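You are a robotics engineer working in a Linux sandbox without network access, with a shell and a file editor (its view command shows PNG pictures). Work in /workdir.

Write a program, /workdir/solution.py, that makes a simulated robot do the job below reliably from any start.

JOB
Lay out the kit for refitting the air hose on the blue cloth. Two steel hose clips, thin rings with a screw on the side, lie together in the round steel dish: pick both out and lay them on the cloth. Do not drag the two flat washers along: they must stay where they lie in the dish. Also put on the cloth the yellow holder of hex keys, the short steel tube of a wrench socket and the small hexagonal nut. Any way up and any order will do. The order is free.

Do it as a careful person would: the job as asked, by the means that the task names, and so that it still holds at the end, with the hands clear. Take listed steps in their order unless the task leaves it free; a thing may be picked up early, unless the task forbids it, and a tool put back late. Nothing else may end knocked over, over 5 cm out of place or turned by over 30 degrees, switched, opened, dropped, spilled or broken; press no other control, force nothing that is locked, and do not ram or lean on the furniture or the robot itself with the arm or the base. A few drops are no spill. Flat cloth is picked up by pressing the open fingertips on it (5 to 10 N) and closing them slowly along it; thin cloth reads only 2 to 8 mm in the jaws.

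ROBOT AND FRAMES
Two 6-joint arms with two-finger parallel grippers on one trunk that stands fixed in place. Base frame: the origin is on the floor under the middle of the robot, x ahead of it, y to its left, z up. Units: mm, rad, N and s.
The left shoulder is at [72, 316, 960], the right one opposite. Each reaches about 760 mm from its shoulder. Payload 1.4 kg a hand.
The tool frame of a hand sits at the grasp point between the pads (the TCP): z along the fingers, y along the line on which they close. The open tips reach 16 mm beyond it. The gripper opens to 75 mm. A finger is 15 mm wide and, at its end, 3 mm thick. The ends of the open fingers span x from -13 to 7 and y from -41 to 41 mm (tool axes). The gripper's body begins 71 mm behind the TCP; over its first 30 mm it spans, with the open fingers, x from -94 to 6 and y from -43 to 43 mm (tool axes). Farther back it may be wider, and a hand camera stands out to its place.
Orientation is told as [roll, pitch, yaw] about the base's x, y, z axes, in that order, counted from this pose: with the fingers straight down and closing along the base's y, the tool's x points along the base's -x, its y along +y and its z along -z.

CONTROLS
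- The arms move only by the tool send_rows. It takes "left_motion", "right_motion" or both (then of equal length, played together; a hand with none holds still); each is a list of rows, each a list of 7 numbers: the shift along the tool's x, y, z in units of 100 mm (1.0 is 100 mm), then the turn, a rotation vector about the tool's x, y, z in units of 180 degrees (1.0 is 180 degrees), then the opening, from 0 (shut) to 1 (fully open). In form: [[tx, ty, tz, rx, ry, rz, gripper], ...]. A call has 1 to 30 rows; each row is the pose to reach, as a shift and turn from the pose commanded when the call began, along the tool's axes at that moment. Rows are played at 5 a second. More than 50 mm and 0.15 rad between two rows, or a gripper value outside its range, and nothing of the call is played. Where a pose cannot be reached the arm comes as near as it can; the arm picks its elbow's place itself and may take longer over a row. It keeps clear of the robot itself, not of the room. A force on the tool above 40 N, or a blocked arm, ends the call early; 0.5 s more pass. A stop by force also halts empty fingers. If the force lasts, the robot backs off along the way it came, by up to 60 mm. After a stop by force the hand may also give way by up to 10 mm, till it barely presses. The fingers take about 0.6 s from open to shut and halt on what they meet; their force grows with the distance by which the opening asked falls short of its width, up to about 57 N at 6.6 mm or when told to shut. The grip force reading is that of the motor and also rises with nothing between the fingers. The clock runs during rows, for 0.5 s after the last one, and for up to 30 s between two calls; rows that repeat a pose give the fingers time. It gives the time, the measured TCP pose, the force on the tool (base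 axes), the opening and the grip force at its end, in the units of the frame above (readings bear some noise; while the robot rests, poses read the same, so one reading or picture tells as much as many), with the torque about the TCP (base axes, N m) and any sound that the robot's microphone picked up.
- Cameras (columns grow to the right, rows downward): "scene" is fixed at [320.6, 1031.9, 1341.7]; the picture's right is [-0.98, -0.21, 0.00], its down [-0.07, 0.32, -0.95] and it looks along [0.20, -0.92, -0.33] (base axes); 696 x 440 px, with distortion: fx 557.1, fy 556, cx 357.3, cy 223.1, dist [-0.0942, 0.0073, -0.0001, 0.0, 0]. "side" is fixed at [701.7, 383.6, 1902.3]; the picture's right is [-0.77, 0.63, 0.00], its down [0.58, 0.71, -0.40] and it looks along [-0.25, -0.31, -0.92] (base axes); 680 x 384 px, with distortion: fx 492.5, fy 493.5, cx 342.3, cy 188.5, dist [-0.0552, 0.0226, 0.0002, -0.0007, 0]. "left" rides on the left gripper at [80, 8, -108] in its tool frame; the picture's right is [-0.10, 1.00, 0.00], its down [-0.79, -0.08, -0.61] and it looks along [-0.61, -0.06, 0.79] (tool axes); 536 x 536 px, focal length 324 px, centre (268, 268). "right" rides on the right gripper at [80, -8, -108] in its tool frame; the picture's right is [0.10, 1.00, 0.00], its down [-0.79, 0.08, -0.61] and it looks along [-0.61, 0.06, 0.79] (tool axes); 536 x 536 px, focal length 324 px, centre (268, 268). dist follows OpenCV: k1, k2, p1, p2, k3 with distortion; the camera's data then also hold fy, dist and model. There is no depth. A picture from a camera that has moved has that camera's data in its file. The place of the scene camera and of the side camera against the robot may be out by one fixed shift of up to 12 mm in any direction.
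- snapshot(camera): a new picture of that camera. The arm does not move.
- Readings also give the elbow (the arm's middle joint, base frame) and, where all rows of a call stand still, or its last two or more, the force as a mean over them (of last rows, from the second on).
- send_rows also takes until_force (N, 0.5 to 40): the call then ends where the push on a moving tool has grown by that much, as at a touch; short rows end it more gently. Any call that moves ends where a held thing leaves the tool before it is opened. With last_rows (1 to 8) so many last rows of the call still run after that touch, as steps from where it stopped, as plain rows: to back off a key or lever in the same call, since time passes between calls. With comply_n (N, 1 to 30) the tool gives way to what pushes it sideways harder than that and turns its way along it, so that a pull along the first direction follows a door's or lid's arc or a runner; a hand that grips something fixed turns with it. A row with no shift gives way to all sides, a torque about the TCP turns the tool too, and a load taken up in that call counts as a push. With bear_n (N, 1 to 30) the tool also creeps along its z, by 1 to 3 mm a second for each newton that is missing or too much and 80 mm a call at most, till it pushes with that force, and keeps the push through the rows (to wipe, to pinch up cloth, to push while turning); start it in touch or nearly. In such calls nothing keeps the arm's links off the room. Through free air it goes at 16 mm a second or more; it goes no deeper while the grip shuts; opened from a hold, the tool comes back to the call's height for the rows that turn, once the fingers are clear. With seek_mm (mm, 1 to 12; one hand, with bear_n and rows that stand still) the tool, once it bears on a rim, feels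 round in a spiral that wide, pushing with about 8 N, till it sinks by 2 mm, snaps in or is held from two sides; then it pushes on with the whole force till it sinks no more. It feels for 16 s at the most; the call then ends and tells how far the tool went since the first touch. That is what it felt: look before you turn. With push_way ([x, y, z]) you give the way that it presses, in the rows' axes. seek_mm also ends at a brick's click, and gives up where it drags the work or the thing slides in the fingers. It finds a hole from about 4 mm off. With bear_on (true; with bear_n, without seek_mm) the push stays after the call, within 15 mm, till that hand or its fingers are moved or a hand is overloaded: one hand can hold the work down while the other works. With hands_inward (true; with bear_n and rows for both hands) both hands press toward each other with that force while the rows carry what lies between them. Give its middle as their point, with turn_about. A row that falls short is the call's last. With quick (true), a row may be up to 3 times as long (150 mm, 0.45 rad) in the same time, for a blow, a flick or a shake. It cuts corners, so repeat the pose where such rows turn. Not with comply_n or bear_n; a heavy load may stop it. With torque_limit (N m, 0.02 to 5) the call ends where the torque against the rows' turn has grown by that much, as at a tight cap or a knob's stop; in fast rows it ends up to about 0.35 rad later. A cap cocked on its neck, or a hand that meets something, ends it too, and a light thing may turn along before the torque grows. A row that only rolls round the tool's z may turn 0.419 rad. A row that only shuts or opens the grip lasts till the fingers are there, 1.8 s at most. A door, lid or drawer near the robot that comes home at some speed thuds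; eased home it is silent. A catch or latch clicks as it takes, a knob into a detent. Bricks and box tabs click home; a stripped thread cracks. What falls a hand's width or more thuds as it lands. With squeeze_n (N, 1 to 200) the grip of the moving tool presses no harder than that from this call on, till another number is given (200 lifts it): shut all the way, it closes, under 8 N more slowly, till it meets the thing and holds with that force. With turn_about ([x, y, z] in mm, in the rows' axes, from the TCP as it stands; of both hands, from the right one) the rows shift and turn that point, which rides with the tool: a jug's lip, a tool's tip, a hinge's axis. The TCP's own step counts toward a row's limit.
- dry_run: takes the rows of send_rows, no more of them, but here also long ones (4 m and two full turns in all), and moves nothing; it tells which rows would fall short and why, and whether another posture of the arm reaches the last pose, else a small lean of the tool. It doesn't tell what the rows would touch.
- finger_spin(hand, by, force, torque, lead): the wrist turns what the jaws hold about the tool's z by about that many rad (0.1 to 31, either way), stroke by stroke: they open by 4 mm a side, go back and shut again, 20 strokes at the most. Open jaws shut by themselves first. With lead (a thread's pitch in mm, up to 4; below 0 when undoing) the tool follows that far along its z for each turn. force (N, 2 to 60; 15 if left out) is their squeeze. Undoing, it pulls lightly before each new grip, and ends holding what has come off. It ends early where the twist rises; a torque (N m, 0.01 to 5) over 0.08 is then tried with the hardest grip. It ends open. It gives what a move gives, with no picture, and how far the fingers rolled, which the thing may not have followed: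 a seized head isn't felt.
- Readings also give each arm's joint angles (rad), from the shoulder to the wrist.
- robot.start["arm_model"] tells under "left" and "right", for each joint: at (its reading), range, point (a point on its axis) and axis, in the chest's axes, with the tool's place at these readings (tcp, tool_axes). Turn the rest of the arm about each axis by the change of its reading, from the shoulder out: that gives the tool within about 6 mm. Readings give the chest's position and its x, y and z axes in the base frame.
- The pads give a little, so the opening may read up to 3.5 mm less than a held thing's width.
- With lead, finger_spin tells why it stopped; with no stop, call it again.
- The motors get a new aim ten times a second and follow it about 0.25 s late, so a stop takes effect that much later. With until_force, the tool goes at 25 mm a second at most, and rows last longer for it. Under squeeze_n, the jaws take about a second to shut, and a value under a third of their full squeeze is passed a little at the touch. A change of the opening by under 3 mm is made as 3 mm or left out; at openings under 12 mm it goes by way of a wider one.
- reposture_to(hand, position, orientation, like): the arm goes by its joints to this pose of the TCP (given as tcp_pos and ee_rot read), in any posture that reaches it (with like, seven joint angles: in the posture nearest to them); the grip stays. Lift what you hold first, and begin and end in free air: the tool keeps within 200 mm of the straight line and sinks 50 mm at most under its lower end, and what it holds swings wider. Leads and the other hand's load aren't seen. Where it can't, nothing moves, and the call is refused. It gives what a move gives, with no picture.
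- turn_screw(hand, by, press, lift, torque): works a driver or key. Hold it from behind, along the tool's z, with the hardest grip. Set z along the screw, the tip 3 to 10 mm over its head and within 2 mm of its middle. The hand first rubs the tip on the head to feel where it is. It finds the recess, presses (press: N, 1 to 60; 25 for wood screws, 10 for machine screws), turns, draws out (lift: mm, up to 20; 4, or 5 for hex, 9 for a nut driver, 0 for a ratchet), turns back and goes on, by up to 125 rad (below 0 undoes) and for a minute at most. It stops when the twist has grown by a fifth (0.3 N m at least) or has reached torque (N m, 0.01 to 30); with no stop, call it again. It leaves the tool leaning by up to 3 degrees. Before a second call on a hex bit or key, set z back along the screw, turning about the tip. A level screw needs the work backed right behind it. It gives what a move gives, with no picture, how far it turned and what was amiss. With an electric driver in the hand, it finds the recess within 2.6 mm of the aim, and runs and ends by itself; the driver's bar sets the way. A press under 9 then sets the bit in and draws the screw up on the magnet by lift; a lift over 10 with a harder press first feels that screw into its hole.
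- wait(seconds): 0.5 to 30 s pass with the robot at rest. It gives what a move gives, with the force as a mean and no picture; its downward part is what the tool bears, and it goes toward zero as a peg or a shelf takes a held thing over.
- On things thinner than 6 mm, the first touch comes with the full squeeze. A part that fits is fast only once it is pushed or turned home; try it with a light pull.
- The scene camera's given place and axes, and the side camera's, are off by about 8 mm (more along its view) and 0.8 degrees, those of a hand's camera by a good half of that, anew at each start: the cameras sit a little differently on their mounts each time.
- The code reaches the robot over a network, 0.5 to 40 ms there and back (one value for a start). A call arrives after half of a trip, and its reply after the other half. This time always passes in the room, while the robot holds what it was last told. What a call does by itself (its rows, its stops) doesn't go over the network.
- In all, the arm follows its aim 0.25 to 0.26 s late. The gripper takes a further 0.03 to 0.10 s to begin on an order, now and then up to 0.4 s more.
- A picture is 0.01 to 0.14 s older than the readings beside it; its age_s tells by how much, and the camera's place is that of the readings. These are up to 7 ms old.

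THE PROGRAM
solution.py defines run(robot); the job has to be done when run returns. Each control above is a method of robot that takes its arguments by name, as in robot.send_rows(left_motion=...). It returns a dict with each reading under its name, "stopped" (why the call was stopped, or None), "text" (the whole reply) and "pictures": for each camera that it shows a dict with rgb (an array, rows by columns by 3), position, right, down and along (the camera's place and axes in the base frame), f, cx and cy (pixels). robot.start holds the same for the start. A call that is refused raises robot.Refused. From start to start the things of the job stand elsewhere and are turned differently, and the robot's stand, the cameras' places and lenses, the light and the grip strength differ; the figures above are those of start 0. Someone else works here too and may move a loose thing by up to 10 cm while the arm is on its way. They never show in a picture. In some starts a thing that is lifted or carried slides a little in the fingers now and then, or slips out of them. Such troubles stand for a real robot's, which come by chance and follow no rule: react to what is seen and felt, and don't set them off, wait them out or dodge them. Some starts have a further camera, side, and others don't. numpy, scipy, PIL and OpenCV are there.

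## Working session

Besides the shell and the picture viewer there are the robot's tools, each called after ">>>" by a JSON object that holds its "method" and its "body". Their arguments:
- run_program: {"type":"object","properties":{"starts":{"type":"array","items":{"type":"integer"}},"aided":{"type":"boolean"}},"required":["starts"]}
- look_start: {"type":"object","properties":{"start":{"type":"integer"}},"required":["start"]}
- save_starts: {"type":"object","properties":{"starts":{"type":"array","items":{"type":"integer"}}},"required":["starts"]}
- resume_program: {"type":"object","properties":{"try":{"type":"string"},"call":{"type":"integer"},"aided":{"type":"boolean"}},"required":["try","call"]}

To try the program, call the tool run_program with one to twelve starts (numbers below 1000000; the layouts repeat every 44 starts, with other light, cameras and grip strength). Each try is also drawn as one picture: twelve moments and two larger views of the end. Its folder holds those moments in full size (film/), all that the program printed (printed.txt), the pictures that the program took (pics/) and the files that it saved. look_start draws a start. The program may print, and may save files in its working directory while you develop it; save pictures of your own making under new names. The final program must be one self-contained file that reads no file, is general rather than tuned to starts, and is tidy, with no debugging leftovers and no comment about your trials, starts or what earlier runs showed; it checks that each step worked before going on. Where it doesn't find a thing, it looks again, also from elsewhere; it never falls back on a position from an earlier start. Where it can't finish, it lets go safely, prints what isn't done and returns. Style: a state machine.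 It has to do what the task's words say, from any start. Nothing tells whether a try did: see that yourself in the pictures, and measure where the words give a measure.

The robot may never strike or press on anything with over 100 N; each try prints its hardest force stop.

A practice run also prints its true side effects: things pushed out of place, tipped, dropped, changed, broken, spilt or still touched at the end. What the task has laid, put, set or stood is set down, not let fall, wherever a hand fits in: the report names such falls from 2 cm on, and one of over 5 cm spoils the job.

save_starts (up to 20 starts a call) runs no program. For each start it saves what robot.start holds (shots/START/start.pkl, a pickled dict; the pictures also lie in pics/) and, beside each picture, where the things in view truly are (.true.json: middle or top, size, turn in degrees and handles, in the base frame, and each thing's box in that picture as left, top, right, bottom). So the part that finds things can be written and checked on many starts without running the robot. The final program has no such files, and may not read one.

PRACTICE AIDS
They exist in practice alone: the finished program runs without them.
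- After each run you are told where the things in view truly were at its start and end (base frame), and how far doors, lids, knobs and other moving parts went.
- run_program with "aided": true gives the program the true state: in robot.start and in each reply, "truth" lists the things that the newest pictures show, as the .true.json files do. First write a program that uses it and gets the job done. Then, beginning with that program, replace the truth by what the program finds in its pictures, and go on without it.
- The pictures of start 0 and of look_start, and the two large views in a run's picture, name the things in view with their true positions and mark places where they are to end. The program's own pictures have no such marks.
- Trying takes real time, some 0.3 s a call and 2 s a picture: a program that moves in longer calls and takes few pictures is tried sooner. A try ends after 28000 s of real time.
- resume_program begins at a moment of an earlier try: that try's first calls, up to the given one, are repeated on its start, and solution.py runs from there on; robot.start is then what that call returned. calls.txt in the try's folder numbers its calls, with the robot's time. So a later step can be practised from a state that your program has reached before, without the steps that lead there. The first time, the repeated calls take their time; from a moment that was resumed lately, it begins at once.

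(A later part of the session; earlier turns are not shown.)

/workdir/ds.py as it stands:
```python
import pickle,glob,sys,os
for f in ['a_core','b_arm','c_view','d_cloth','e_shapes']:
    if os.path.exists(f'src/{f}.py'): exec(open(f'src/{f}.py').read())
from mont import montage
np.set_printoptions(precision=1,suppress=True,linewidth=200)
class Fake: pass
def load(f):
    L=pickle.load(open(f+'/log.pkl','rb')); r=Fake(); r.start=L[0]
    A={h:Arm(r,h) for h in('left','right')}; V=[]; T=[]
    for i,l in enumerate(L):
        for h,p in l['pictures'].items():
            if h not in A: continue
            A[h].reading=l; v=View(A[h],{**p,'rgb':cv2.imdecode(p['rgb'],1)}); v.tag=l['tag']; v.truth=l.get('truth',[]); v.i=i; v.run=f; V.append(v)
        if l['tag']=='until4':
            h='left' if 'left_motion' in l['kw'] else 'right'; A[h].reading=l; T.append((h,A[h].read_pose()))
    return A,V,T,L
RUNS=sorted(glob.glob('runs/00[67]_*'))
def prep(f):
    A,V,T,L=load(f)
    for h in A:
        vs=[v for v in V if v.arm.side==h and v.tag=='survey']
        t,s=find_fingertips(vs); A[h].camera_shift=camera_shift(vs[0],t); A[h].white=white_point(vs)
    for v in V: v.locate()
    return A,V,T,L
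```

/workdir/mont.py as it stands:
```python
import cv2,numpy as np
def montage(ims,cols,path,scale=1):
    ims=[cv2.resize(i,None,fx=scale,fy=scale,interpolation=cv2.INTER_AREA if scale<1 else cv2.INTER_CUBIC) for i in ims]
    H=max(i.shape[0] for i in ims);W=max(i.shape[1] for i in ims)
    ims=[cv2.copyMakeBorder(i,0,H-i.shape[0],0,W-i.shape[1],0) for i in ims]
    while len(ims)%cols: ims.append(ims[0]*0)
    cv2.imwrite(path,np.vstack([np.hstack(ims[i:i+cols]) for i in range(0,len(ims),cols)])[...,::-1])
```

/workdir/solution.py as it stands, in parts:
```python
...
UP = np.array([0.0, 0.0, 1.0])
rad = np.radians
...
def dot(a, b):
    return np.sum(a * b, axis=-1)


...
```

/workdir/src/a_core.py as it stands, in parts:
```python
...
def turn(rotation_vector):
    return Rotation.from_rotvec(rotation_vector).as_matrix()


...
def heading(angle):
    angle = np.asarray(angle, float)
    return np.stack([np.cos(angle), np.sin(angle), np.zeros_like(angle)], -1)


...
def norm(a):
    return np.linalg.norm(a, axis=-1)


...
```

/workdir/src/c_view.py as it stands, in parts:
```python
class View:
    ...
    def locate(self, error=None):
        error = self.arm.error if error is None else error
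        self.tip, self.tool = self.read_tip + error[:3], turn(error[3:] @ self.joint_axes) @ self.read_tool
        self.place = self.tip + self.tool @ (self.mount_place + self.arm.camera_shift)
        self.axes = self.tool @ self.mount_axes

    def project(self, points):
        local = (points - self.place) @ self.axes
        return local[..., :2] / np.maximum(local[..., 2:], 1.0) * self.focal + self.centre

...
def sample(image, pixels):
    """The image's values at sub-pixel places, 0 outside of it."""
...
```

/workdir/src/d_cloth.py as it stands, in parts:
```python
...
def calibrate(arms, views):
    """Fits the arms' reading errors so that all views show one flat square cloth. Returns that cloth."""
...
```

View /workdir/mine/m.png

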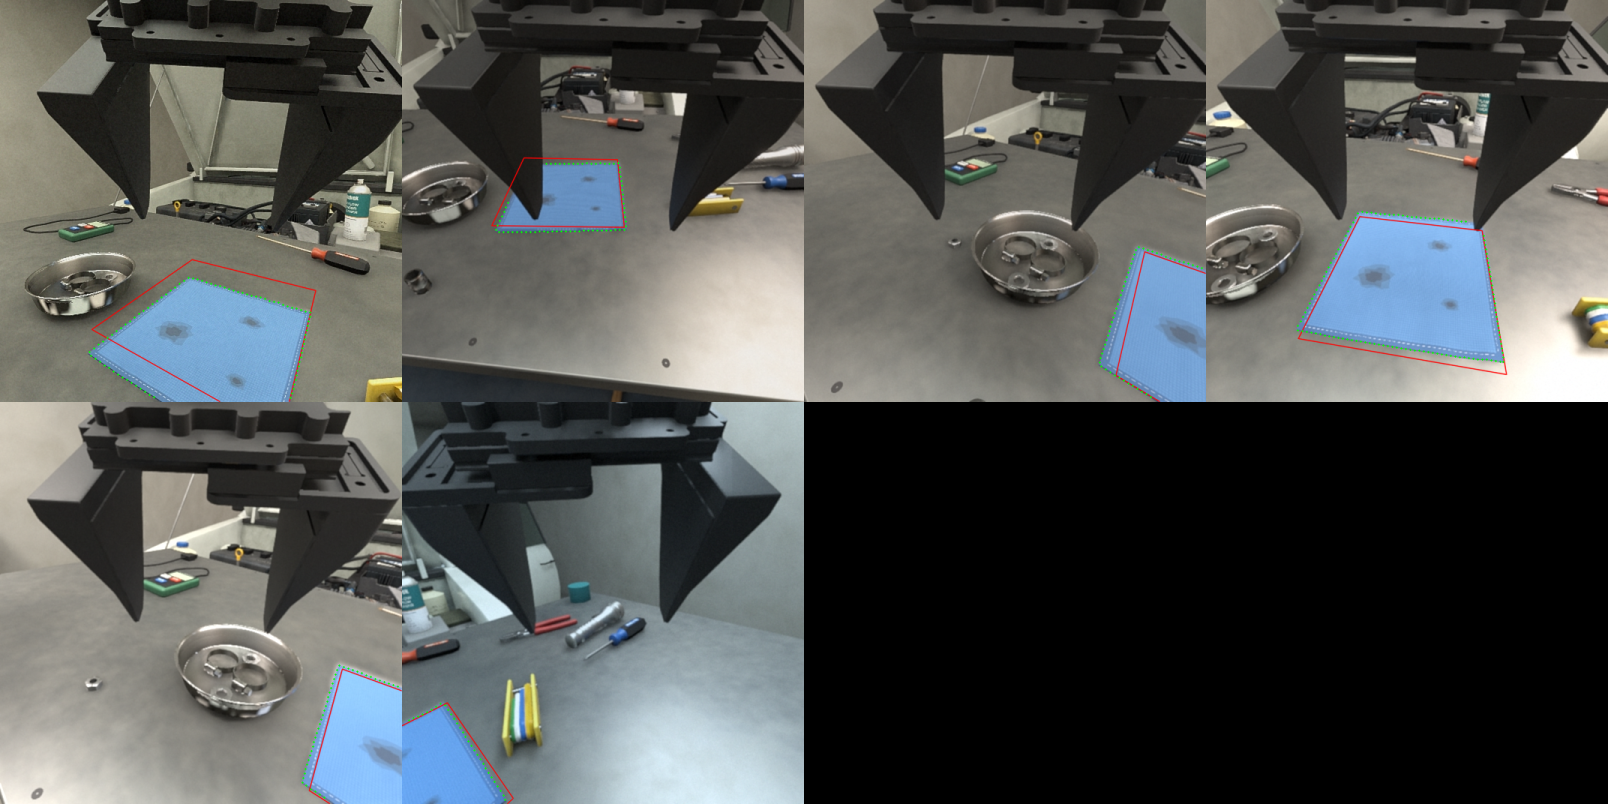

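```bash
cd /workdir; cat > src/e_shapes.py <<'E'


def arc(radius, height, count, first=0.0, sweep=2 * np.pi, dark_inside=False):
    """Edge samples [point, tangent, dark on the left] along a level circle."""
    angles = first + sweep * (np.arange(count) + 0.5) / count
    return np.c_[radius * heading(angles) + UP * height, heading(angles + np.pi / 2), np.full(count, dark_inside)]


def line(a, b, count, dark_inside=False):
    points = a + (b - a) * (np.arange(count)[:, None] + 0.5) / count
    return np.c_[points, np.tile([*(b - a) / norm(b - a), dark_inside], (count, 1))]


def tube(radius, low, high, eye):
    """The edges of an upright cylinder that are seen from the eye."""
    toward = np.arctan2(eye[1], eye[0])
    half = np.arccos(min(1.0, radius / norm(eye[:2])))
    sides = [line(radius * heading(toward + a) + UP * low, radius * heading(toward + a) + UP * high, 10) for a in (-half, half)]
    ends = [arc(radius, z, 20) if open_to_view else arc(radius, z, 10, toward - half, 2 * half)
            for z, open_to_view in ((low, eye[2] < low), (high, eye[2] > high))]
    return np.vstack(sides + ends)


def nut_edges(eye):
    corners = heading(rad(np.arange(0, 420, 60))) * 9.2
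    facing = dot(heading(rad(np.arange(30, 390, 60))), eye) > 8 + 0.1 * norm(eye)
    edges = [arc(3.9, 4 * np.sign(eye[2]), 14, dark_inside=eye[2] > 0)]
    for a, b, front, before in zip(corners, corners[1:], facing, np.roll(facing, 1)):
        edges += [line(a + UP * z, b + UP * z, 4) for z in (-3.2, 3.2) if front or z * eye[2] > 0]
        edges += [line(a - UP * 3.2, a + UP * 3.2, 2)] * bool(front or before)
    return np.vstack(edges)


def socket_edges(eye):
    return np.vstack([tube(9.1, -13.6, 13.6, eye), arc(6.9, 14 * np.sign(eye[2]), 14, dark_inside=eye[2] > 0)])


def clip_edges(eye):
    return np.vstack([arc(RING, z, 40) for z in BAND])


def washer_edges(eye):
    return np.vstack([arc(12, 1.3, 24), arc(6.5, 1.3, 14)])


def dish_edges(eye):
    toward = np.arctan2(eye[1], eye[0])
    return np.vstack([arc(RIM, 41, 72), arc(FLOOR, 14, 30, toward + rad(75), rad(210))])


RING, BAND, RIM, FLOOR = 20.3, (-4.5, 4.5), 73.0, 59.0
STANDING, LYING = np.eye(3), turn([0, np.pi / 2, 0])


def match(view, edges, tilt, places, yaw, blur):
    """How well (0 to 1) the picture shows a shape's edges at each of some neighbouring places."""
    axes = turn(UP * yaw) @ tilt
    middle = places.mean(0)
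    samples = edges((view.place - middle) @ axes)
    points = samples[:, :3] @ axes.T
    tangents = (view.project(middle + points + samples[:, 3:6] @ axes.T * 0.1) - view.project(middle + points)) @ [1, 1j]
    normals = tangents / (np.abs(tangents) + 1e-9) * 1j
    weights = np.where(samples[:, 6:] > 0, np.c_[0 * normals, normals], np.c_[normals**2, 0 * normals])
    pixels = view.project(places[:, None] + points)
    found = sample(view.edges(blur), pixels).reshape(len(places), -1) @ weights.view(float).ravel()
    return found / np.maximum(sample(view.clear, pixels).sum(1), 0.7 * len(samples))


def grid(centre, reach, step):
    steps = np.arange(-round(reach / step), round(reach / step) + 1) * step
    return centre + np.stack(np.meshgrid(steps, steps, [0.0]), -1).reshape(-1, 3)


def refine(view, edges, tilt, place, yaw, turns, depth):
    """Climbs to the best match nearby; depth is how far the place may move along the line of sight."""
    pixel = norm(place - view.place) / view.focal
    sight = (place - view.place) / norm(place - view.place)
    best = (0.0, place, yaw)
    for step, share, blur in ((1.0, 0.5, 1.3), (0.5, 0.25, 0.7), (0.25, 0.12, 0.7)):
        _, place, yaw = best
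        trials = np.vstack([grid(place + sight * along * depth * share, 2 * step * pixel, step * pixel)
                            for along in ((-1, -0.5, 0, 0.5, 1) if depth else (0,))])
        yaws = yaw + np.array((-0.15 * step, 0, 0.15 * step) if turns else (0,))
        scores = np.array([match(view, edges, tilt, trials, y, blur) for y in yaws])
        k, n = np.unravel_index(scores.argmax(), scores.shape)
        best = (scores[k, n], trials[n], yaws[k])
    return best


def search(view, edges, tilt, place, reach, yaws=(0.0,), depth=0.0):
    places = grid(place, reach, 1.5 * norm(place - view.place) / view.focal)
    scores = np.array([match(view, edges, tilt, places, yaw, 1.3) for yaw in yaws])
    k, n = np.unravel_index(scores.argmax(), scores.shape)
    return refine(view, edges, tilt, places[n], yaws[k], len(yaws) > 1, depth)
E
cat >> ds.py <<'E'
def cal(f):
    A,V,T,L=prep(f); c=calibrate(list(A.values()),[v for v in V if v.tag in('survey','cloth')])
    for v in V: v.locate()
    return A,V,L,c
def draw(im,v,edges,tilt,place,yaw,col=(255,0,0),S=1,o=(0,0)):
    axes=turn(UP*yaw)@tilt; s=edges((v.place-place)@axes)
    for p in v.project(place+s[:,:3]@axes.T): cv2.circle(im,tuple(np.round(((p-o+0.5)*S-0.5)*16).astype(int)),24,col,-1,cv2.LINE_AA,4)
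def crop(v,place,R,S):
    p=np.round(v.project(place)).astype(int); o=p-R
    im=cv2.copyMakeBorder(v.rgb,300,300,300,300,0)[o[1]+300:o[1]+300+2*R,o[0]+300:o[0]+300+2*R]
    return cv2.resize(im,None,fx=S,fy=S,interpolation=cv2.INTER_CUBIC),o
E
cat > t14.py <<'E'
from ds import *
import time
ims=[]
for f in RUNS:
    A,V,L,c=cal(f)
    for name,edges,yaws in (('nut',nut_edges,rad([0,15,30,45])),('socket',socket_edges,(0.,))):
      for h in A:
        line_=''
        for k,v in enumerate([v for v in V if v.tag==name and v.arm.side==h]):
            ts=[t for t in v.truth if t['name']==name]
            if not ts: continue
            p=np.array(ts[0]['centre']); t=time.time()
            s,q,y=search(v,edges,STANDING,p,25,yaws,24)
            line_+=' | %.2f %s'%(s,q-p)+(' %3.0f'%((np.degrees(y)-ts[0]['yaw']+30)%60-30) if name=='nut' else '')
            if k==2:
                im,o=crop(v,q,45,3); draw(im,v,edges,STANDING,q,y,S=3,o=o); ims.append(im[::-1,::-1])
        if line_: print(f[9:],name,h[0],line_)
montage(ims[:36],6,'mine/m.png')
E
time python3 t14.py
```

```text
start0 nut l  | 0.60 [-7.   3.3 12.3]  -1 | 0.65 [-6.1  3.8 12.5]   3 | 0.60 [-4.9  3.   7.8]   3
start0 socket l  | 0.64 [-0.8  0.2  3.7] | 0.72 [0.4 0.1 2.4] | 0.75 [ 1.4 -0.3  1.2]
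start2 nut l  | 0.60 [ 4.3  2.1 -5.8]   2 | 0.61 [ 4.3 -0.7 -8.3]  -0 | 0.62 [  4.6  -1.8 -10.4]  -0
start2 nut r  | 0.59 [-3.3 -4.1 14. ]  -3 | 0.61 [-4.3 -1.9 13.7]  -3 | 0.61 [-2.7  4.2  9.5]  -3
start2 socket r  | 0.58 [ 5.2 -9.3 -5.9] | 0.65 [  9.8  -7.6 -10.4] | 0.68 [ 2.5 -8.9 -1.1]
start4 nut l  | 0.64 [-1.4 14.1 16.2]   2 | 0.63 [-2.3 13.1 15.2]   0 | 0.65 [-0.4 13.3 10.9]   2
start4 nut r  | 0.63 [-6.8 -1.5 12.8]  -2 | 0.64 [-3.5 -0.7 10. ]  -6 | 0.69 [-6.5 -1.5 10.4]  -2
start4 socket l  | 0.72 [8.4 6.3 1.1] | 0.74 [9.2 6.8 3.1] | 0.80 [7.8 8.7 4.4]
start4 socket r  | 0.40 [ 11.3  12.3 -13.8] | 0.40 [2.4 1.8 1.3] | 0.55 [ 11.7  13.1 -15.9]
start11 nut l  | 0.61 [-6.1  2.  16.6]  -0 | 0.65 [-5.7  1.2 16.1]  -3 | 0.66 [-5.3  1.  11.8]   4
start11 socket l  | 0.80 [-0.  -9.7  5.7] | 0.78 [ 2.9 -9.2  4.5] | 0.79 [ 3.  -9.7  4.1]
start11 socket r  | 0.57 [19.6  1.5 -4.2] | 0.58 [13.  -5.4 -8.9] | 0.61 [ 9.  -8.7 -3.1]
start12 nut l  | 0.57 [-9.2  6.2 14.4]   5 | 0.60 [-5.3  3.5  9.3]   5 | 0.60 [-0.6  0.2  1. ]   3
start12 socket l  | 0.75 [-1.3 -0.7  2.4] | 0.74 [-0.7  0.1  2.5] | 0.80 [-1.  -0.3  2.3]
start12 socket r  | 0.64 [-0.2 -0.1 -2.2] | 0.69 [ 0.6 -0.4 -3.3] | 0.79 [-1.1 -1.6  0. ]
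start24 nut l  | 0.64 [-4.8  3.1  9.5]  -0 | 0.65 [-4.5  3.1  9.7]  -0 | 0.67 [-4.1  3.9  7.1]   2
start24 socket l  | 0.70 [ 3.5 -3.8 -8.1] | 0.71 [ 2.9 -2.2 -5.9] | 0.74 [ 3.1 -1.5 -3.2]
start24 socket r  | 0.62 [-20.4   3.9  -9. ] | 0.67 [-2.4 19.   2.3] | 0.64 [-2.9 19.3  2.2]
start25 nut l  | 0.65 [-7.6  6.6  9.8]   3 | 0.66 [-5.3  4.6 10.3]   5 | 0.66 [-5.6  5.1  7.1]   3
start25 socket l  | 0.74 [2.2 2.6 0. ] | 0.74 [1.4 4.2 1.2] | 0.76 [1.6 4.4 1.1]
start25 socket r  | 0.40 [-7.1  3.6 10.8] | 0.41 [-0.3  2.1  3.8] | 0.66 [-2.5  3.6  6.8]
start3 nut l  | 0.67 [-10.7   4.2  14.4]   0 | 0.72 [-7.4  4.4 12.8]   2 | 0.67 [-8.   4.3 10.6]   0
start3 nut r  | 0.68 [-5.6 -5.  16.5]   0 | 0.69 [-3.2 -4.8 14.1]   0 | 0.71 [-4.6 -5.4 12.1]   2
start3 socket r  | 0.40 [ 12.9   3.4 -12.9] | 0.44 [ 7.3  3.9 -6.9] | 0.63 [2.2 0.8 1.1]
start30 nut l  | 0.63 [-3.2 -7.8 14.1]  -4 | 0.65 [-4.  -8.3 17.2]  -1 | 0.66 [-5.3 -8.6 15.7]  -1
start30 socket l  | 0.68 [-0.7  4.5  0. ] | 0.71 [-3.2  6.6  3.5] | 0.73 [-2.5  6.6  2.3]
start30 socket r  | 0.65 [-0.6  1.9 -2.1] | 0.65 [ 1.5  3.8 -4.2] | 0.61 [ 1.7  3.7 -3.4]
start39 nut l  | 0.66 [-11.4   0.8  14.6]  -4 | 0.65 [-7.1  2.1 10.2]   5 | 0.72 [-8.1  2.4  9.5]   1
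start39 socket l  | 0.74 [ 4.  -0.8 -3.6] | 0.77 [ 2.3  0.3 -1.2] | 0.77 [ 2.5  1.1 -1.1]
start5 nut l  | 0.69 [-9.   2.7 14.6]  -0 | 0.67 [-7.   2.  12.2]  -0 | 0.72 [-8.7  1.7 11.4]  -0
start5 socket l  | 0.70 [2.1 1.8 3.7] | 0.57 [3.3 2.6 0. ] | 0.67 [2.5 2.1 1.2]
start7 nut l  | 0.61 [-8.4 -1.4  7.2]   4 | 0.68 [-8.5 -0.   7.4]   2 | 0.66 [-9.5  0.5  4.3]   0
start7 socket l  | 0.55 [-1.9  0.7  0. ] | 0.53 [ 1.4  2.8 -2.4] | 0.58 [ 0.1  2.4 -2.3]
start8 nut l  | 0.60 [-10.6  -1.7  14.4]   2 | 0.65 [-9.9 -3.  12.6]   4 | 0.61 [-7.8 -4.9  5.7]   2
start8 nut r  | 0.60 [ 1.7 -7.6  7. ]   4 | 0.59 [ 0.9 -9.4 10.8]   4 | 0.64 [ -0.1 -12.6  12.6]   2
start8 socket r  | 0.49 [11.3 -3.7 -9.2] | 0.56 [ 13.1  -2.5 -10.1] | 0.65 [ 2.5 -5.4  1. ]
real	0m16.615s
user	0m28.146s
sys	0m0.323s
```

View /workdir/mine/m.png

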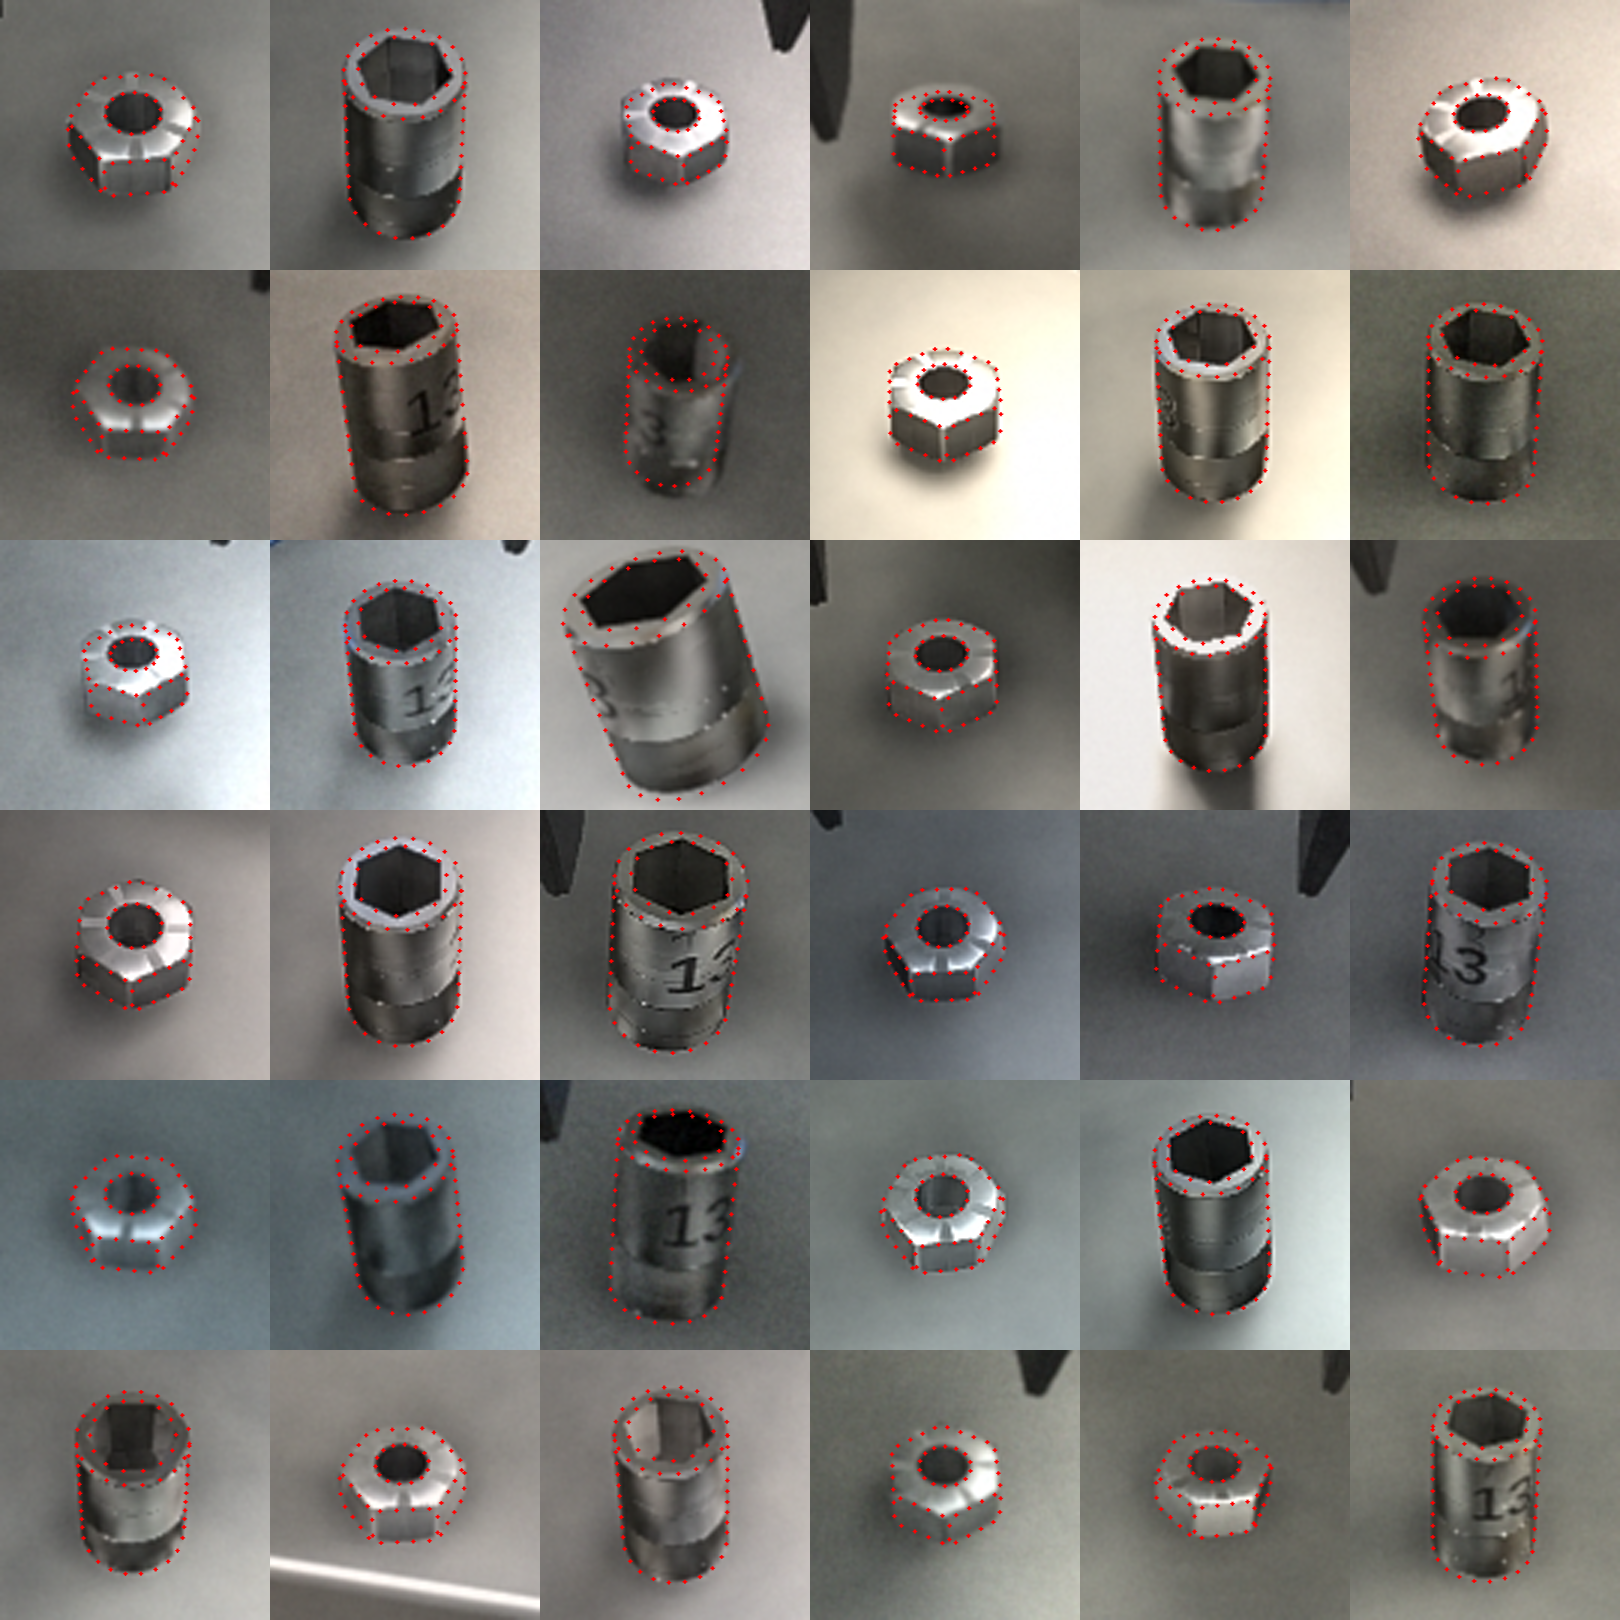

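```bash
cd /workdir; cat > t15.py <<'E'
from ds import *
from scipy.optimize import minimize
D={'nut':[],'socket':[]}
for f in RUNS:
    A,V,L,c=cal(f)
    for name,edges,yaws in (('nut',nut_edges,rad([0,15,30,45])),('socket',socket_edges,(0.,))):
      for h in A:
        for v in [v for v in V if v.tag==name and v.arm.side==h][2:]:
            ts=[t for t in v.truth if t['name']==name]
            s,q,y=search(v,edges,STANDING,np.array(ts[0]['centre']),25,yaws,24)
            if s>0.6: D[name].append((v,q,y,np.array(ts[0]['centre'])))
def nut(P):
    R,hole,top,hi,lo=P
    def e(eye):
        corners = heading(rad(np.arange(0, 420, 60))) * R
        facing = dot(heading(rad(np.arange(30, 390, 60))), eye) > 8 + 0.1 * norm(eye)
        edges = [arc(hole, top, 14, dark_inside=True)]
        for a, b, front, before in zip(corners, corners[1:], facing, np.roll(facing, 1)):
            edges += [line(a + UP * z, b + UP * z, 4) for z in (lo, hi) if front or z * eye[2] > 0]
            edges += [line(a + UP *lo, a + UP * hi, 2)] * bool(front or before)
        return np.vstack(edges)
    return e
def sock(P):
    R,hole,top,hi,lo,band=P
    def e(eye):
        return np.vstack([tube(R,lo,hi,eye),arc(hole,top,14,dark_inside=True),arc(R,band,8,np.arctan2(eye[1],eye[0])-1.2,2.4)])
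    return e
for name,mk,P in (('nut',nut,[9.8,4.1,4,3.2,-3.2]),('socket',sock,[9.1,6.9,14,13.6,-13.6,-5])):
    P=np.array(P,float)
    for it in range(4):
        fits=[refine(v,mk(P),STANDING,q,y,name=='nut',10) for v,q,y,_ in D[name]]
        D[name]=[(v,f[1],f[2],t) for (v,_,_,t),f in zip(D[name],fits)]
        dz=np.array([(q-t)[2] for v,q,y,t in D[name]])
        print(name,P.round(2).tolist(),np.mean([f[0] for f in fits]),np.median(dz),dz.std())
        F=lambda p:-np.mean([match(v,mk(np.r_[P[0],p]),STANDING,q[None],y,0.7)[0] for v,q,y,_ in D[name]])
        P[1:]=minimize(F,P[1:],method='Powell',options=dict(maxiter=2,xtol=0.05),bounds=[(p-1.5,p+1.5) for p in P[1:]]).x
E
time python3 t15.py
cat > t16.py <<'E'
from ds import *
ims=[]
for f in RUNS:
    A,V,L,c=cal(f)
    for h in A:
        line_=''
        for k,v in enumerate([v for v in V if v.tag=='hose clip' and v.arm.side==h]):
            p=np.array([t for t in L[0]['truth'] if 'dish' in t['name']][0]['centre']); p[2]=880
            s,q,y=search(v,dish_edges,STANDING,p,25,depth=20)
            line_+=' | %.2f %s'%(s,q-p)
            im=cv2.resize(v.rgb,None,fx=2,fy=2,interpolation=cv2.INTER_CUBIC); draw(im,v,dish_edges,STANDING,q,0,S=2)
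            for d,e,z in (((4,-20),clip_edges,20),((4,22),clip_edges,20),((40,0),washer_edges,15.5),((-40,-10),washer_edges,15.5)):
                s2,q2,_=search(v,e,STANDING,q+[*d,z],8); line_+=' %.2f'%s2; draw(im,v,e,STANDING,q2,0,(0,255,0),S=2)
            if k==1: ims.append(cv2.getRectSubPix(im,(660,520),tuple(2*v.project(q+UP*25)))[::-1,::-1])
        if line_: print(f[9:],h[0],line_)
montage(ims[:9],3,'mine/m.png',0.9)
E
python3 t16.py
```

```text
nut [9.8, 4.1, 4.0, 3.2, -3.2] 0.6688166633216863 3.8045690371515093 6.253321248676389
nut [9.8, 4.05, 3.92, 3.28, -3.4] 0.6713619935452387 3.2980102866040397 6.3750087139257055
nut [9.8, 4.07, 3.95, 3.29, -3.45] 0.6716104366286032 3.2980102866040397 6.413384934333021
nut [9.8, 4.09, 3.93, 3.3, -3.46] 0.6714493036418574 3.2980102866040397 6.398825401617766
socket [9.1, 6.9, 14.0, 13.6, -13.6, -5.0] 0.6520609013724364 -0.08273224389131428 2.556164373734302
socket [9.1, 6.63, 13.97, 13.54, -14.24, -4.23] 0.6768766123166016 0.41875867907435804 2.6805903255053596
socket [9.1, 6.6, 13.93, 13.53, -14.19, -4.13] 0.6774712603217777 0.20118680256962307 2.54962967250323
socket [9.1, 6.61, 13.91, 13.32, -14.16, -4.13] 0.6787716695750081 0.4323273026188872 2.62848650690661
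start0 l  | 0.59 [0.7 1.1 0. ] 0.51 0.57 0.72 0.78 | 0.58 [1.1 1.1 0. ] 0.58 0.59 0.71 0.77 | 0.47 [0.6 0.4 1.9] 0.57 0.59 0.36 0.62
start2 l  | 0.66 [0.9 0.2 0. ] 0.41 0.46 0.64 0.58 | 0.66 [1.5 0.5 0. ] 0.43 0.48 0.67 0.47 | 0.60 [-3.1 -0.4  0. ] 0.44 0.32 0.38 0.62
start2 r  | 0.58 [ 4.4 -0.8  2.5] 0.55 0.52 0.48 0.71 | 0.42 [26.6 16.7 -7.6] 0.32 0.44 0.33 0.26 | 0.42 [24.3 16.5  0.6] 0.32 0.38 0.38 0.21
start4 l  | 0.69 [-1.2  4.8  7.4] 0.49 0.47 0.62 0.39 | 0.63 [0.5 0.6 3.7] 0.59 0.60 0.68 0.45 | 0.59 [-1.5  5.   5.2] 0.48 0.48 0.65 0.79
start11 l  | 0.68 [-1.4 -4.3  7.3] 0.50 0.46 0.69 0.66 | 0.56 [ 5.2 -7.7  0. ] 0.56 0.57 0.70 0.56 | 0.62 [-0.5 -5.2  5.8] 0.40 0.54 0.49 0.55
start12 l  | 0.63 [0.3 0.3 1. ] 0.47 0.54 0.72 0.63 | 0.59 [0.7 0.3 2. ] 0.49 0.58 0.69 0.47 | 0.51 [0.3 0.2 2.8] 0.53 0.61 0.33 0.57
start24 l  | 0.69 [0.4 5.4 4.4] 0.47 0.49 0.68 0.60 | 0.69 [2.8 5.1 2.7] 0.49 0.54 0.70 0.50 | 0.61 [2.  5.  2.2] 0.44 0.41 0.66 0.71
start24 r  | 0.28 [ 8.1 23.7  6.3] 0.30 0.17 0.41 0.59 | 0.38 [19.9 23.2  3.5] 0.15 0.24 0.53 0.15 | 0.31 [17.1 20.8  5.8] 0.52 0.33 0.41 0.22
start25 l  | 0.65 [-0.1 -0.2 -0.9] 0.56 0.55 0.77 0.65 | 0.61 [1.1 1.1 0. ] 0.58 0.59 0.74 0.52 | 0.63 [-1.4  6.3  4.3] 0.39 0.45 0.66 0.44
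start3 l  | 0.68 [-3.3  4.6  5.2] 0.50 0.59 0.66 0.47 | 0.65 [-0.5  0.5  0.9] 0.61 0.64 0.72 0.49 | 0.60 [-1.5  5.5  3.7] 0.47 0.45 0.66 0.73
start3 r  | 0.57 [ 4.1 -0.3  1.7] 0.59 0.53 0.48 0.64 | 0.60 [ 2.  -1.8  4.5] 0.43 0.54 0.60 0.59 | 0.70 [ 2.3 -2.2  4.2] 0.43 0.52 0.39 0.34
start30 l  | 0.63 [ 1.1 -5.   3.9] 0.48 0.54 0.72 0.69 | 0.63 [ 1.6 -6.   3. ] 0.52 0.53 0.71 0.65 | 0.66 [-2.4 -1.7  6.7] 0.42 0.54 0.28 0.58
start39 l  | 0.64 [-3.4  5.8  4.9] 0.47 0.46 0.57 0.64 | 0.64 [-1.8  5.8  3.9] 0.50 0.50 0.62 0.59 | 0.61 [-2.9  5.3  3.4] 0.46 0.45 0.59 0.45
start5 l  | 0.61 [2.7 1.1 0. ] 0.53 0.51 0.74 0.67 | 0.58 [2.6 1.6 3.2] 0.52 0.55 0.71 0.56 | 0.51 [ 2.5 -0.8  3. ] 0.57 0.57 0.74 0.50
start7 l  | 0.72 [0.8 4.3 2. ] 0.58 0.49 0.77 0.32 | 0.74 [0.4 3.4 1. ] 0.59 0.54 0.78 0.32 | 0.63 [-0.6  4.2  0. ] 0.56 0.60 0.84 0.43
start8 r  | 0.62 [ 5.9 -5.4  1.9] 0.53 0.50 0.62 0.77 | 0.56 [ 6.6 -7.1  1.9] 0.57 0.55 0.73 0.70 | 0.61 [ 5.1 -8.4  3.3] 0.55 0.59 0.66 0.63
real	0m17.469s
user	0m25.760s
sys	0m0.650s
```

View /workdir/mine/m.png

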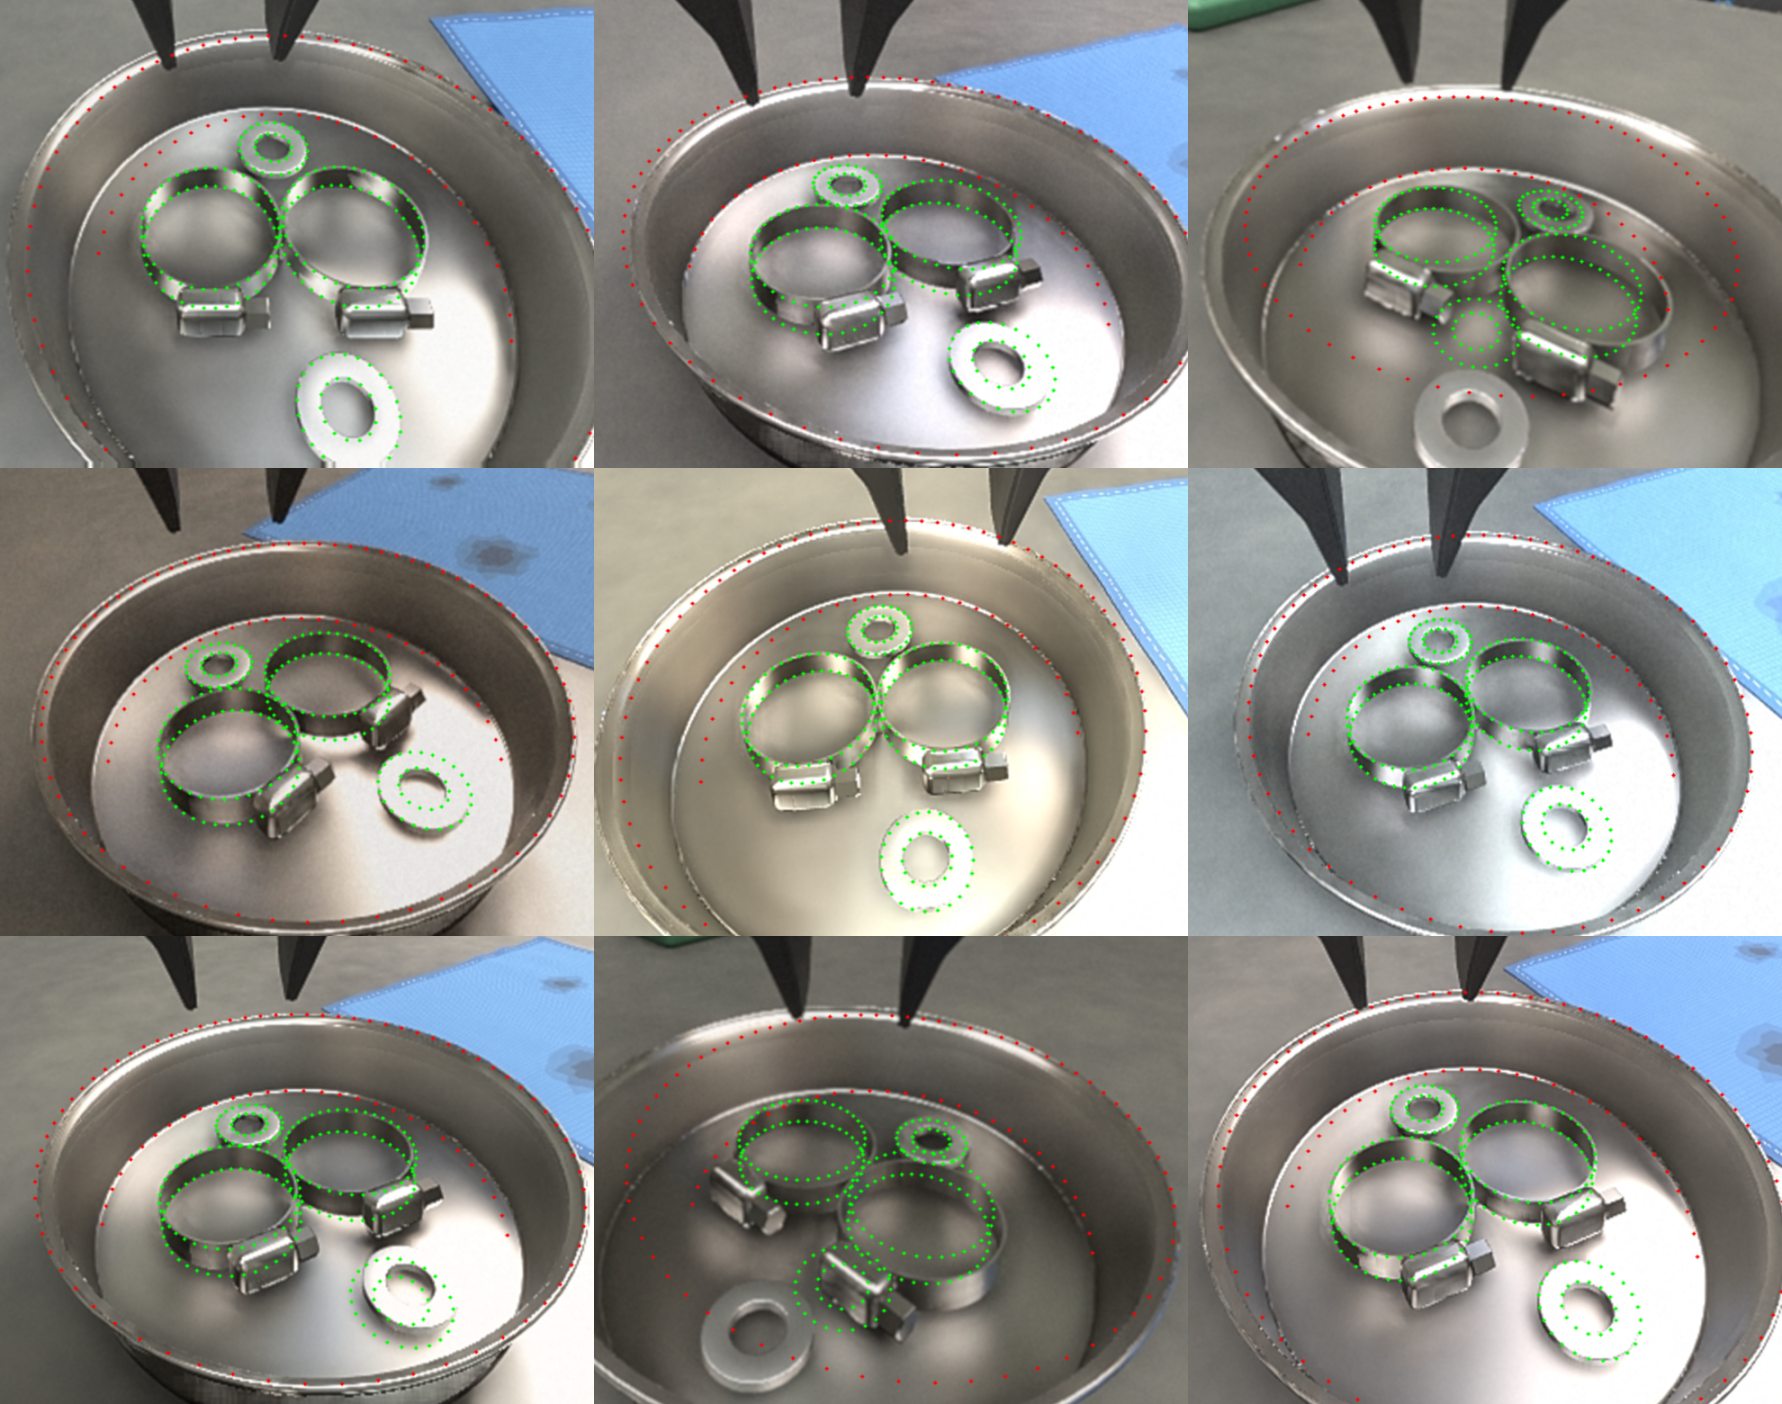

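```bash
cd /workdir; cat > t17.py <<'E'
from ds import *
from scipy.optimize import minimize
def mk(P):
    rim,rz,fl,ring,hi,lo,wo,wi,wz,rx,ry1,ry2=P
    def e(eye):
        toward = np.arctan2(eye[1], eye[0]); sh=lambda a,d:a+np.r_[d,0,0,0,0,0]
        return np.vstack([arc(rim,rz,72),arc(fl,14,48,toward+rad(65),rad(230))]+[sh(arc(ring,hi,30),(rx,y)) for y in(ry1,ry2)]+[sh(arc(ring,lo,12,toward+2,2.28),(rx,y)) for y in(ry1,ry2)]+[sh(arc(r,wz,16),d) for r in(wo,wi) for d in((40,0),(-40,-10))])
    return e
P=np.array([74,41,62,20.3,24.5,15.5,12,6.2,16.8,4,-20,22.])
D=[]
for f in RUNS:
    A,V,L,c=cal(f)
    for h in A:
        for v in [v for v in V if v.tag=='hose clip' and v.arm.side==h][:2]:
            p=np.array([t for t in L[0]['truth'] if 'dish' in t['name']][0]['centre']); p[2]=880
            sight=(p-v.place)/norm(p-v.place)
            best=max((search(v,mk(P),STANDING,p+sight*d,20,depth=8) for d in range(-40,41,10)),key=lambda r:r[0])
            D.append([v,np.r_[best[1],0,0,0],p,f[9:]+h[0]])
sc=lambda v,x,P,b=0.7:match(v,mk(P),turn(x[3:]/100),x[None,:3],0.,b)[0]
for it in range(3):
    S=[]
    for d in D:
        v=d[0]; B=np.eye(6); B[:3,:3]=v.axes.T; B[2]*=3
        for b in (1.3,0.7):
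            r=minimize(lambda u:-sc(v,d[1]+u@B,P,b),np.zeros(6),method='Nelder-Mead',options=dict(initial_simplex=np.vstack([np.zeros(6),np.eye(6)*1.0]),xatol=.05,fatol=.002)); d[1]=d[1]+r.x@B
        S.append(-r.fun)
    good=[d for d,s in zip(D,S) if s>0.55]
    print(P.round(2).tolist(),np.mean(S),len(good),len(D))
    for k in range(len(P)):
        c=P[k]+np.linspace(-1.5,1.5,13); s=[np.mean([sc(d[0],d[1],np.r_[P[:k],x,P[k+1:]]) for d in good]) for x in c]; P[k]=c[np.argmax(s)]
print(P.round(2).tolist())
for d,s in zip(D,S): print(d[3],'%.2f'%s,d[1][:3]-d[2],np.degrees(d[1][3:]/100),'tipz',d[0].tip[2].round(),d[0].arm.error[2].round())
for k in (0,1,2): print([round(np.mean([sc(d[0],d[1],np.r_[P[:k],P[k]+x,P[k+1:]]) for d in good]),3) for x in np.arange(-4,4.1,.5)])
E
time python3 t17.py
```

```text
[74.0, 41.0, 62.0, 20.3, 24.5, 15.5, 12.0, 6.2, 16.8, 4.0, -20.0, 22.0] 0.6543332699861105 32 32
[74.0, 41.0, 62.25, 20.05, 24.5, 15.0, 11.75, 6.2, 17.05, 4.0, -19.5, 21.75] 0.6723199516964277 32 32
[74.0, 41.0, 62.5, 20.05, 24.5, 15.0, 11.75, 6.2, 16.8, 4.0, -19.5, 21.75] 0.6753099712716297 32 32
[74.0, 41.0, 62.75, 20.05, 24.5, 14.75, 11.75, 6.2, 16.8, 4.0, -19.5, 21.75]
start0l 0.68 [-1.6  4.5  2.9] [1.4 1.4 0.7] tipz 994.0 1.0
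start0l 0.70 [-1.5  4.9  3.3] [1.5 1.7 0.7] tipz 971.0 1.0
start2l 0.69 [ 3.5 -3.1 -4.7] [-1.6  0.6 -1.2] tipz 974.0 -14.0
start2l 0.71 [ 3.7 -2.3 -4. ] [-1.3  0.2 -1.1] tipz 955.0 -14.0
start2r 0.64 [-0.7 -1.9  8.7] [ 0.9 -0.2 -0.6] tipz 976.0 -2.0
start2r 0.63 [ 0.1 -2.   9.1] [ 0.9  0.  -0.5] tipz 961.0 -2.0
start4l 0.70 [-0.6  3.1  3.3] [-1.1  0.9 -0.9] tipz 1001.0 10.0
start4l 0.73 [0.8 1.8 3.1] [-0.9  0.8 -1.1] tipz 978.0 10.0
start11l 0.67 [-0.7 -4.8  3.7] [-0.3  1.5  0.1] tipz 996.0 2.0
start11l 0.66 [ 1.  -4.8  3. ] [-0.   1.4  0.3] tipz 970.0 2.0
start12l 0.67 [-1.4  2.7  3.1] [-0.7  1.3 -1.1] tipz 993.0 0.0
start12l 0.66 [-0.6  2.9  3. ] [-0.9  1.  -1.1] tipz 969.0 0.0
start24l 0.70 [3.3 2.7 0.3] [-1.2  0.6 -0.7] tipz 988.0 2.0
start24l 0.72 [ 4.   3.  -0.2] [-1.4  0.7 -0.8] tipz 969.0 2.0
start24r 0.59 [ 5.2 22.5 23. ] [-0.8 -1.1  0.1] tipz 983.0 -5.0
start24r 0.58 [-1.8 20.2 14.3] [-2.4  0.3 -1.3] tipz 967.0 -5.0
start25l 0.72 [-1.5  3.   0.7] [-0.9  1.2 -1. ] tipz 994.0 1.0
start25l 0.72 [0.  4.1 0.1] [-1.   0.5 -0.7] tipz 970.0 1.0
start3l 0.71 [-1.4  2.   0.8] [-0.7  0.7 -1. ] tipz 983.0 4.0
start3l 0.74 [0.4 2.5 0.3] [-0.7  0.6 -0.9] tipz 969.0 4.0
start3r 0.63 [1.1 1.3 4.1] [0.6 0.1 0.4] tipz 990.0 6.0
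start3r 0.66 [ 3.7 -1.5  3. ] [ 0.6  0.2 -0.1] tipz 972.0 6.0
start30l 0.66 [-0.2 -1.2  6.2] [ 0.3  0.5 -1.4] tipz 1002.0 9.0
start30l 0.68 [ 1.2 -2.7  4.3] [-0.1 -0.3 -1.2] tipz 978.0 9.0
start39l 0.65 [-2.   4.6  1.6] [-1.3  0.9 -0.1] tipz 993.0 3.0
start39l 0.67 [-1.1  5.5  0.9] [-0.5  0.5  0.2] tipz 969.0 3.0
start5l 0.63 [0.5 2.6 1.9] [-0.6  0.9  0.5] tipz 994.0 2.0
start5l 0.65 [0.1 3.2 3.5] [0.6 1.8 0.6] tipz 971.0 2.0
start7l 0.73 [ 2.6  2.5 -1.2] [-0.5  0.1 -0.6] tipz 989.0 -1.0
start7l 0.75 [ 2.1  1.6 -2.2] [-0.7 -0.3 -0.6] tipz 966.0 -1.0
start8r 0.64 [ 1.9 -3.2  5.1] [ 0.8  1.6 -0.1] tipz 994.0 6.0
start8r 0.63 [ 2.9 -4.8  5. ] [0.5 0.6 0.1] tipz 972.0 6.0
[np.float64(0.62), np.float64(0.613), np.float64(0.612), np.float64(0.618), np.float64(0.623), np.float64(0.626), np.float64(0.639), np.float64(0.663), np.float64(0.676), np.float64(0.659), np.float64(0.636), np.float64(0.611), np.float64(0.592), np.float64(0.582), np.float64(0.576), np.float64(0.572), np.float64(0.569)]
[np.float64(0.635), np.float64(0.636), np.float64(0.636), np.float64(0.638), np.float64(0.642), np.float64(0.649), np.float64(0.661), np.float64(0.671), np.float64(0.676), np.float64(0.671), np.float64(0.664), np.float64(0.655), np.float64(0.647), np.float64(0.637), np.float64(0.623), np.float64(0.605), np.float64(0.583)]
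[np.float64(0.6), np.float64(0.609), np.float64(0.619), np.float64(0.629), np.float64(0.64), np.float64(0.651), np.float64(0.663), np.float64(0.673), np.float64(0.676), np.float64(0.672), np.float64(0.664), np.float64(0.655), np.float64(0.646), np.float64(0.634), np.float64(0.622), np.float64(0.61), np.float64(0.599)]
real	0m44.385s
user	1m1.391s
sys	0m0.573s
```

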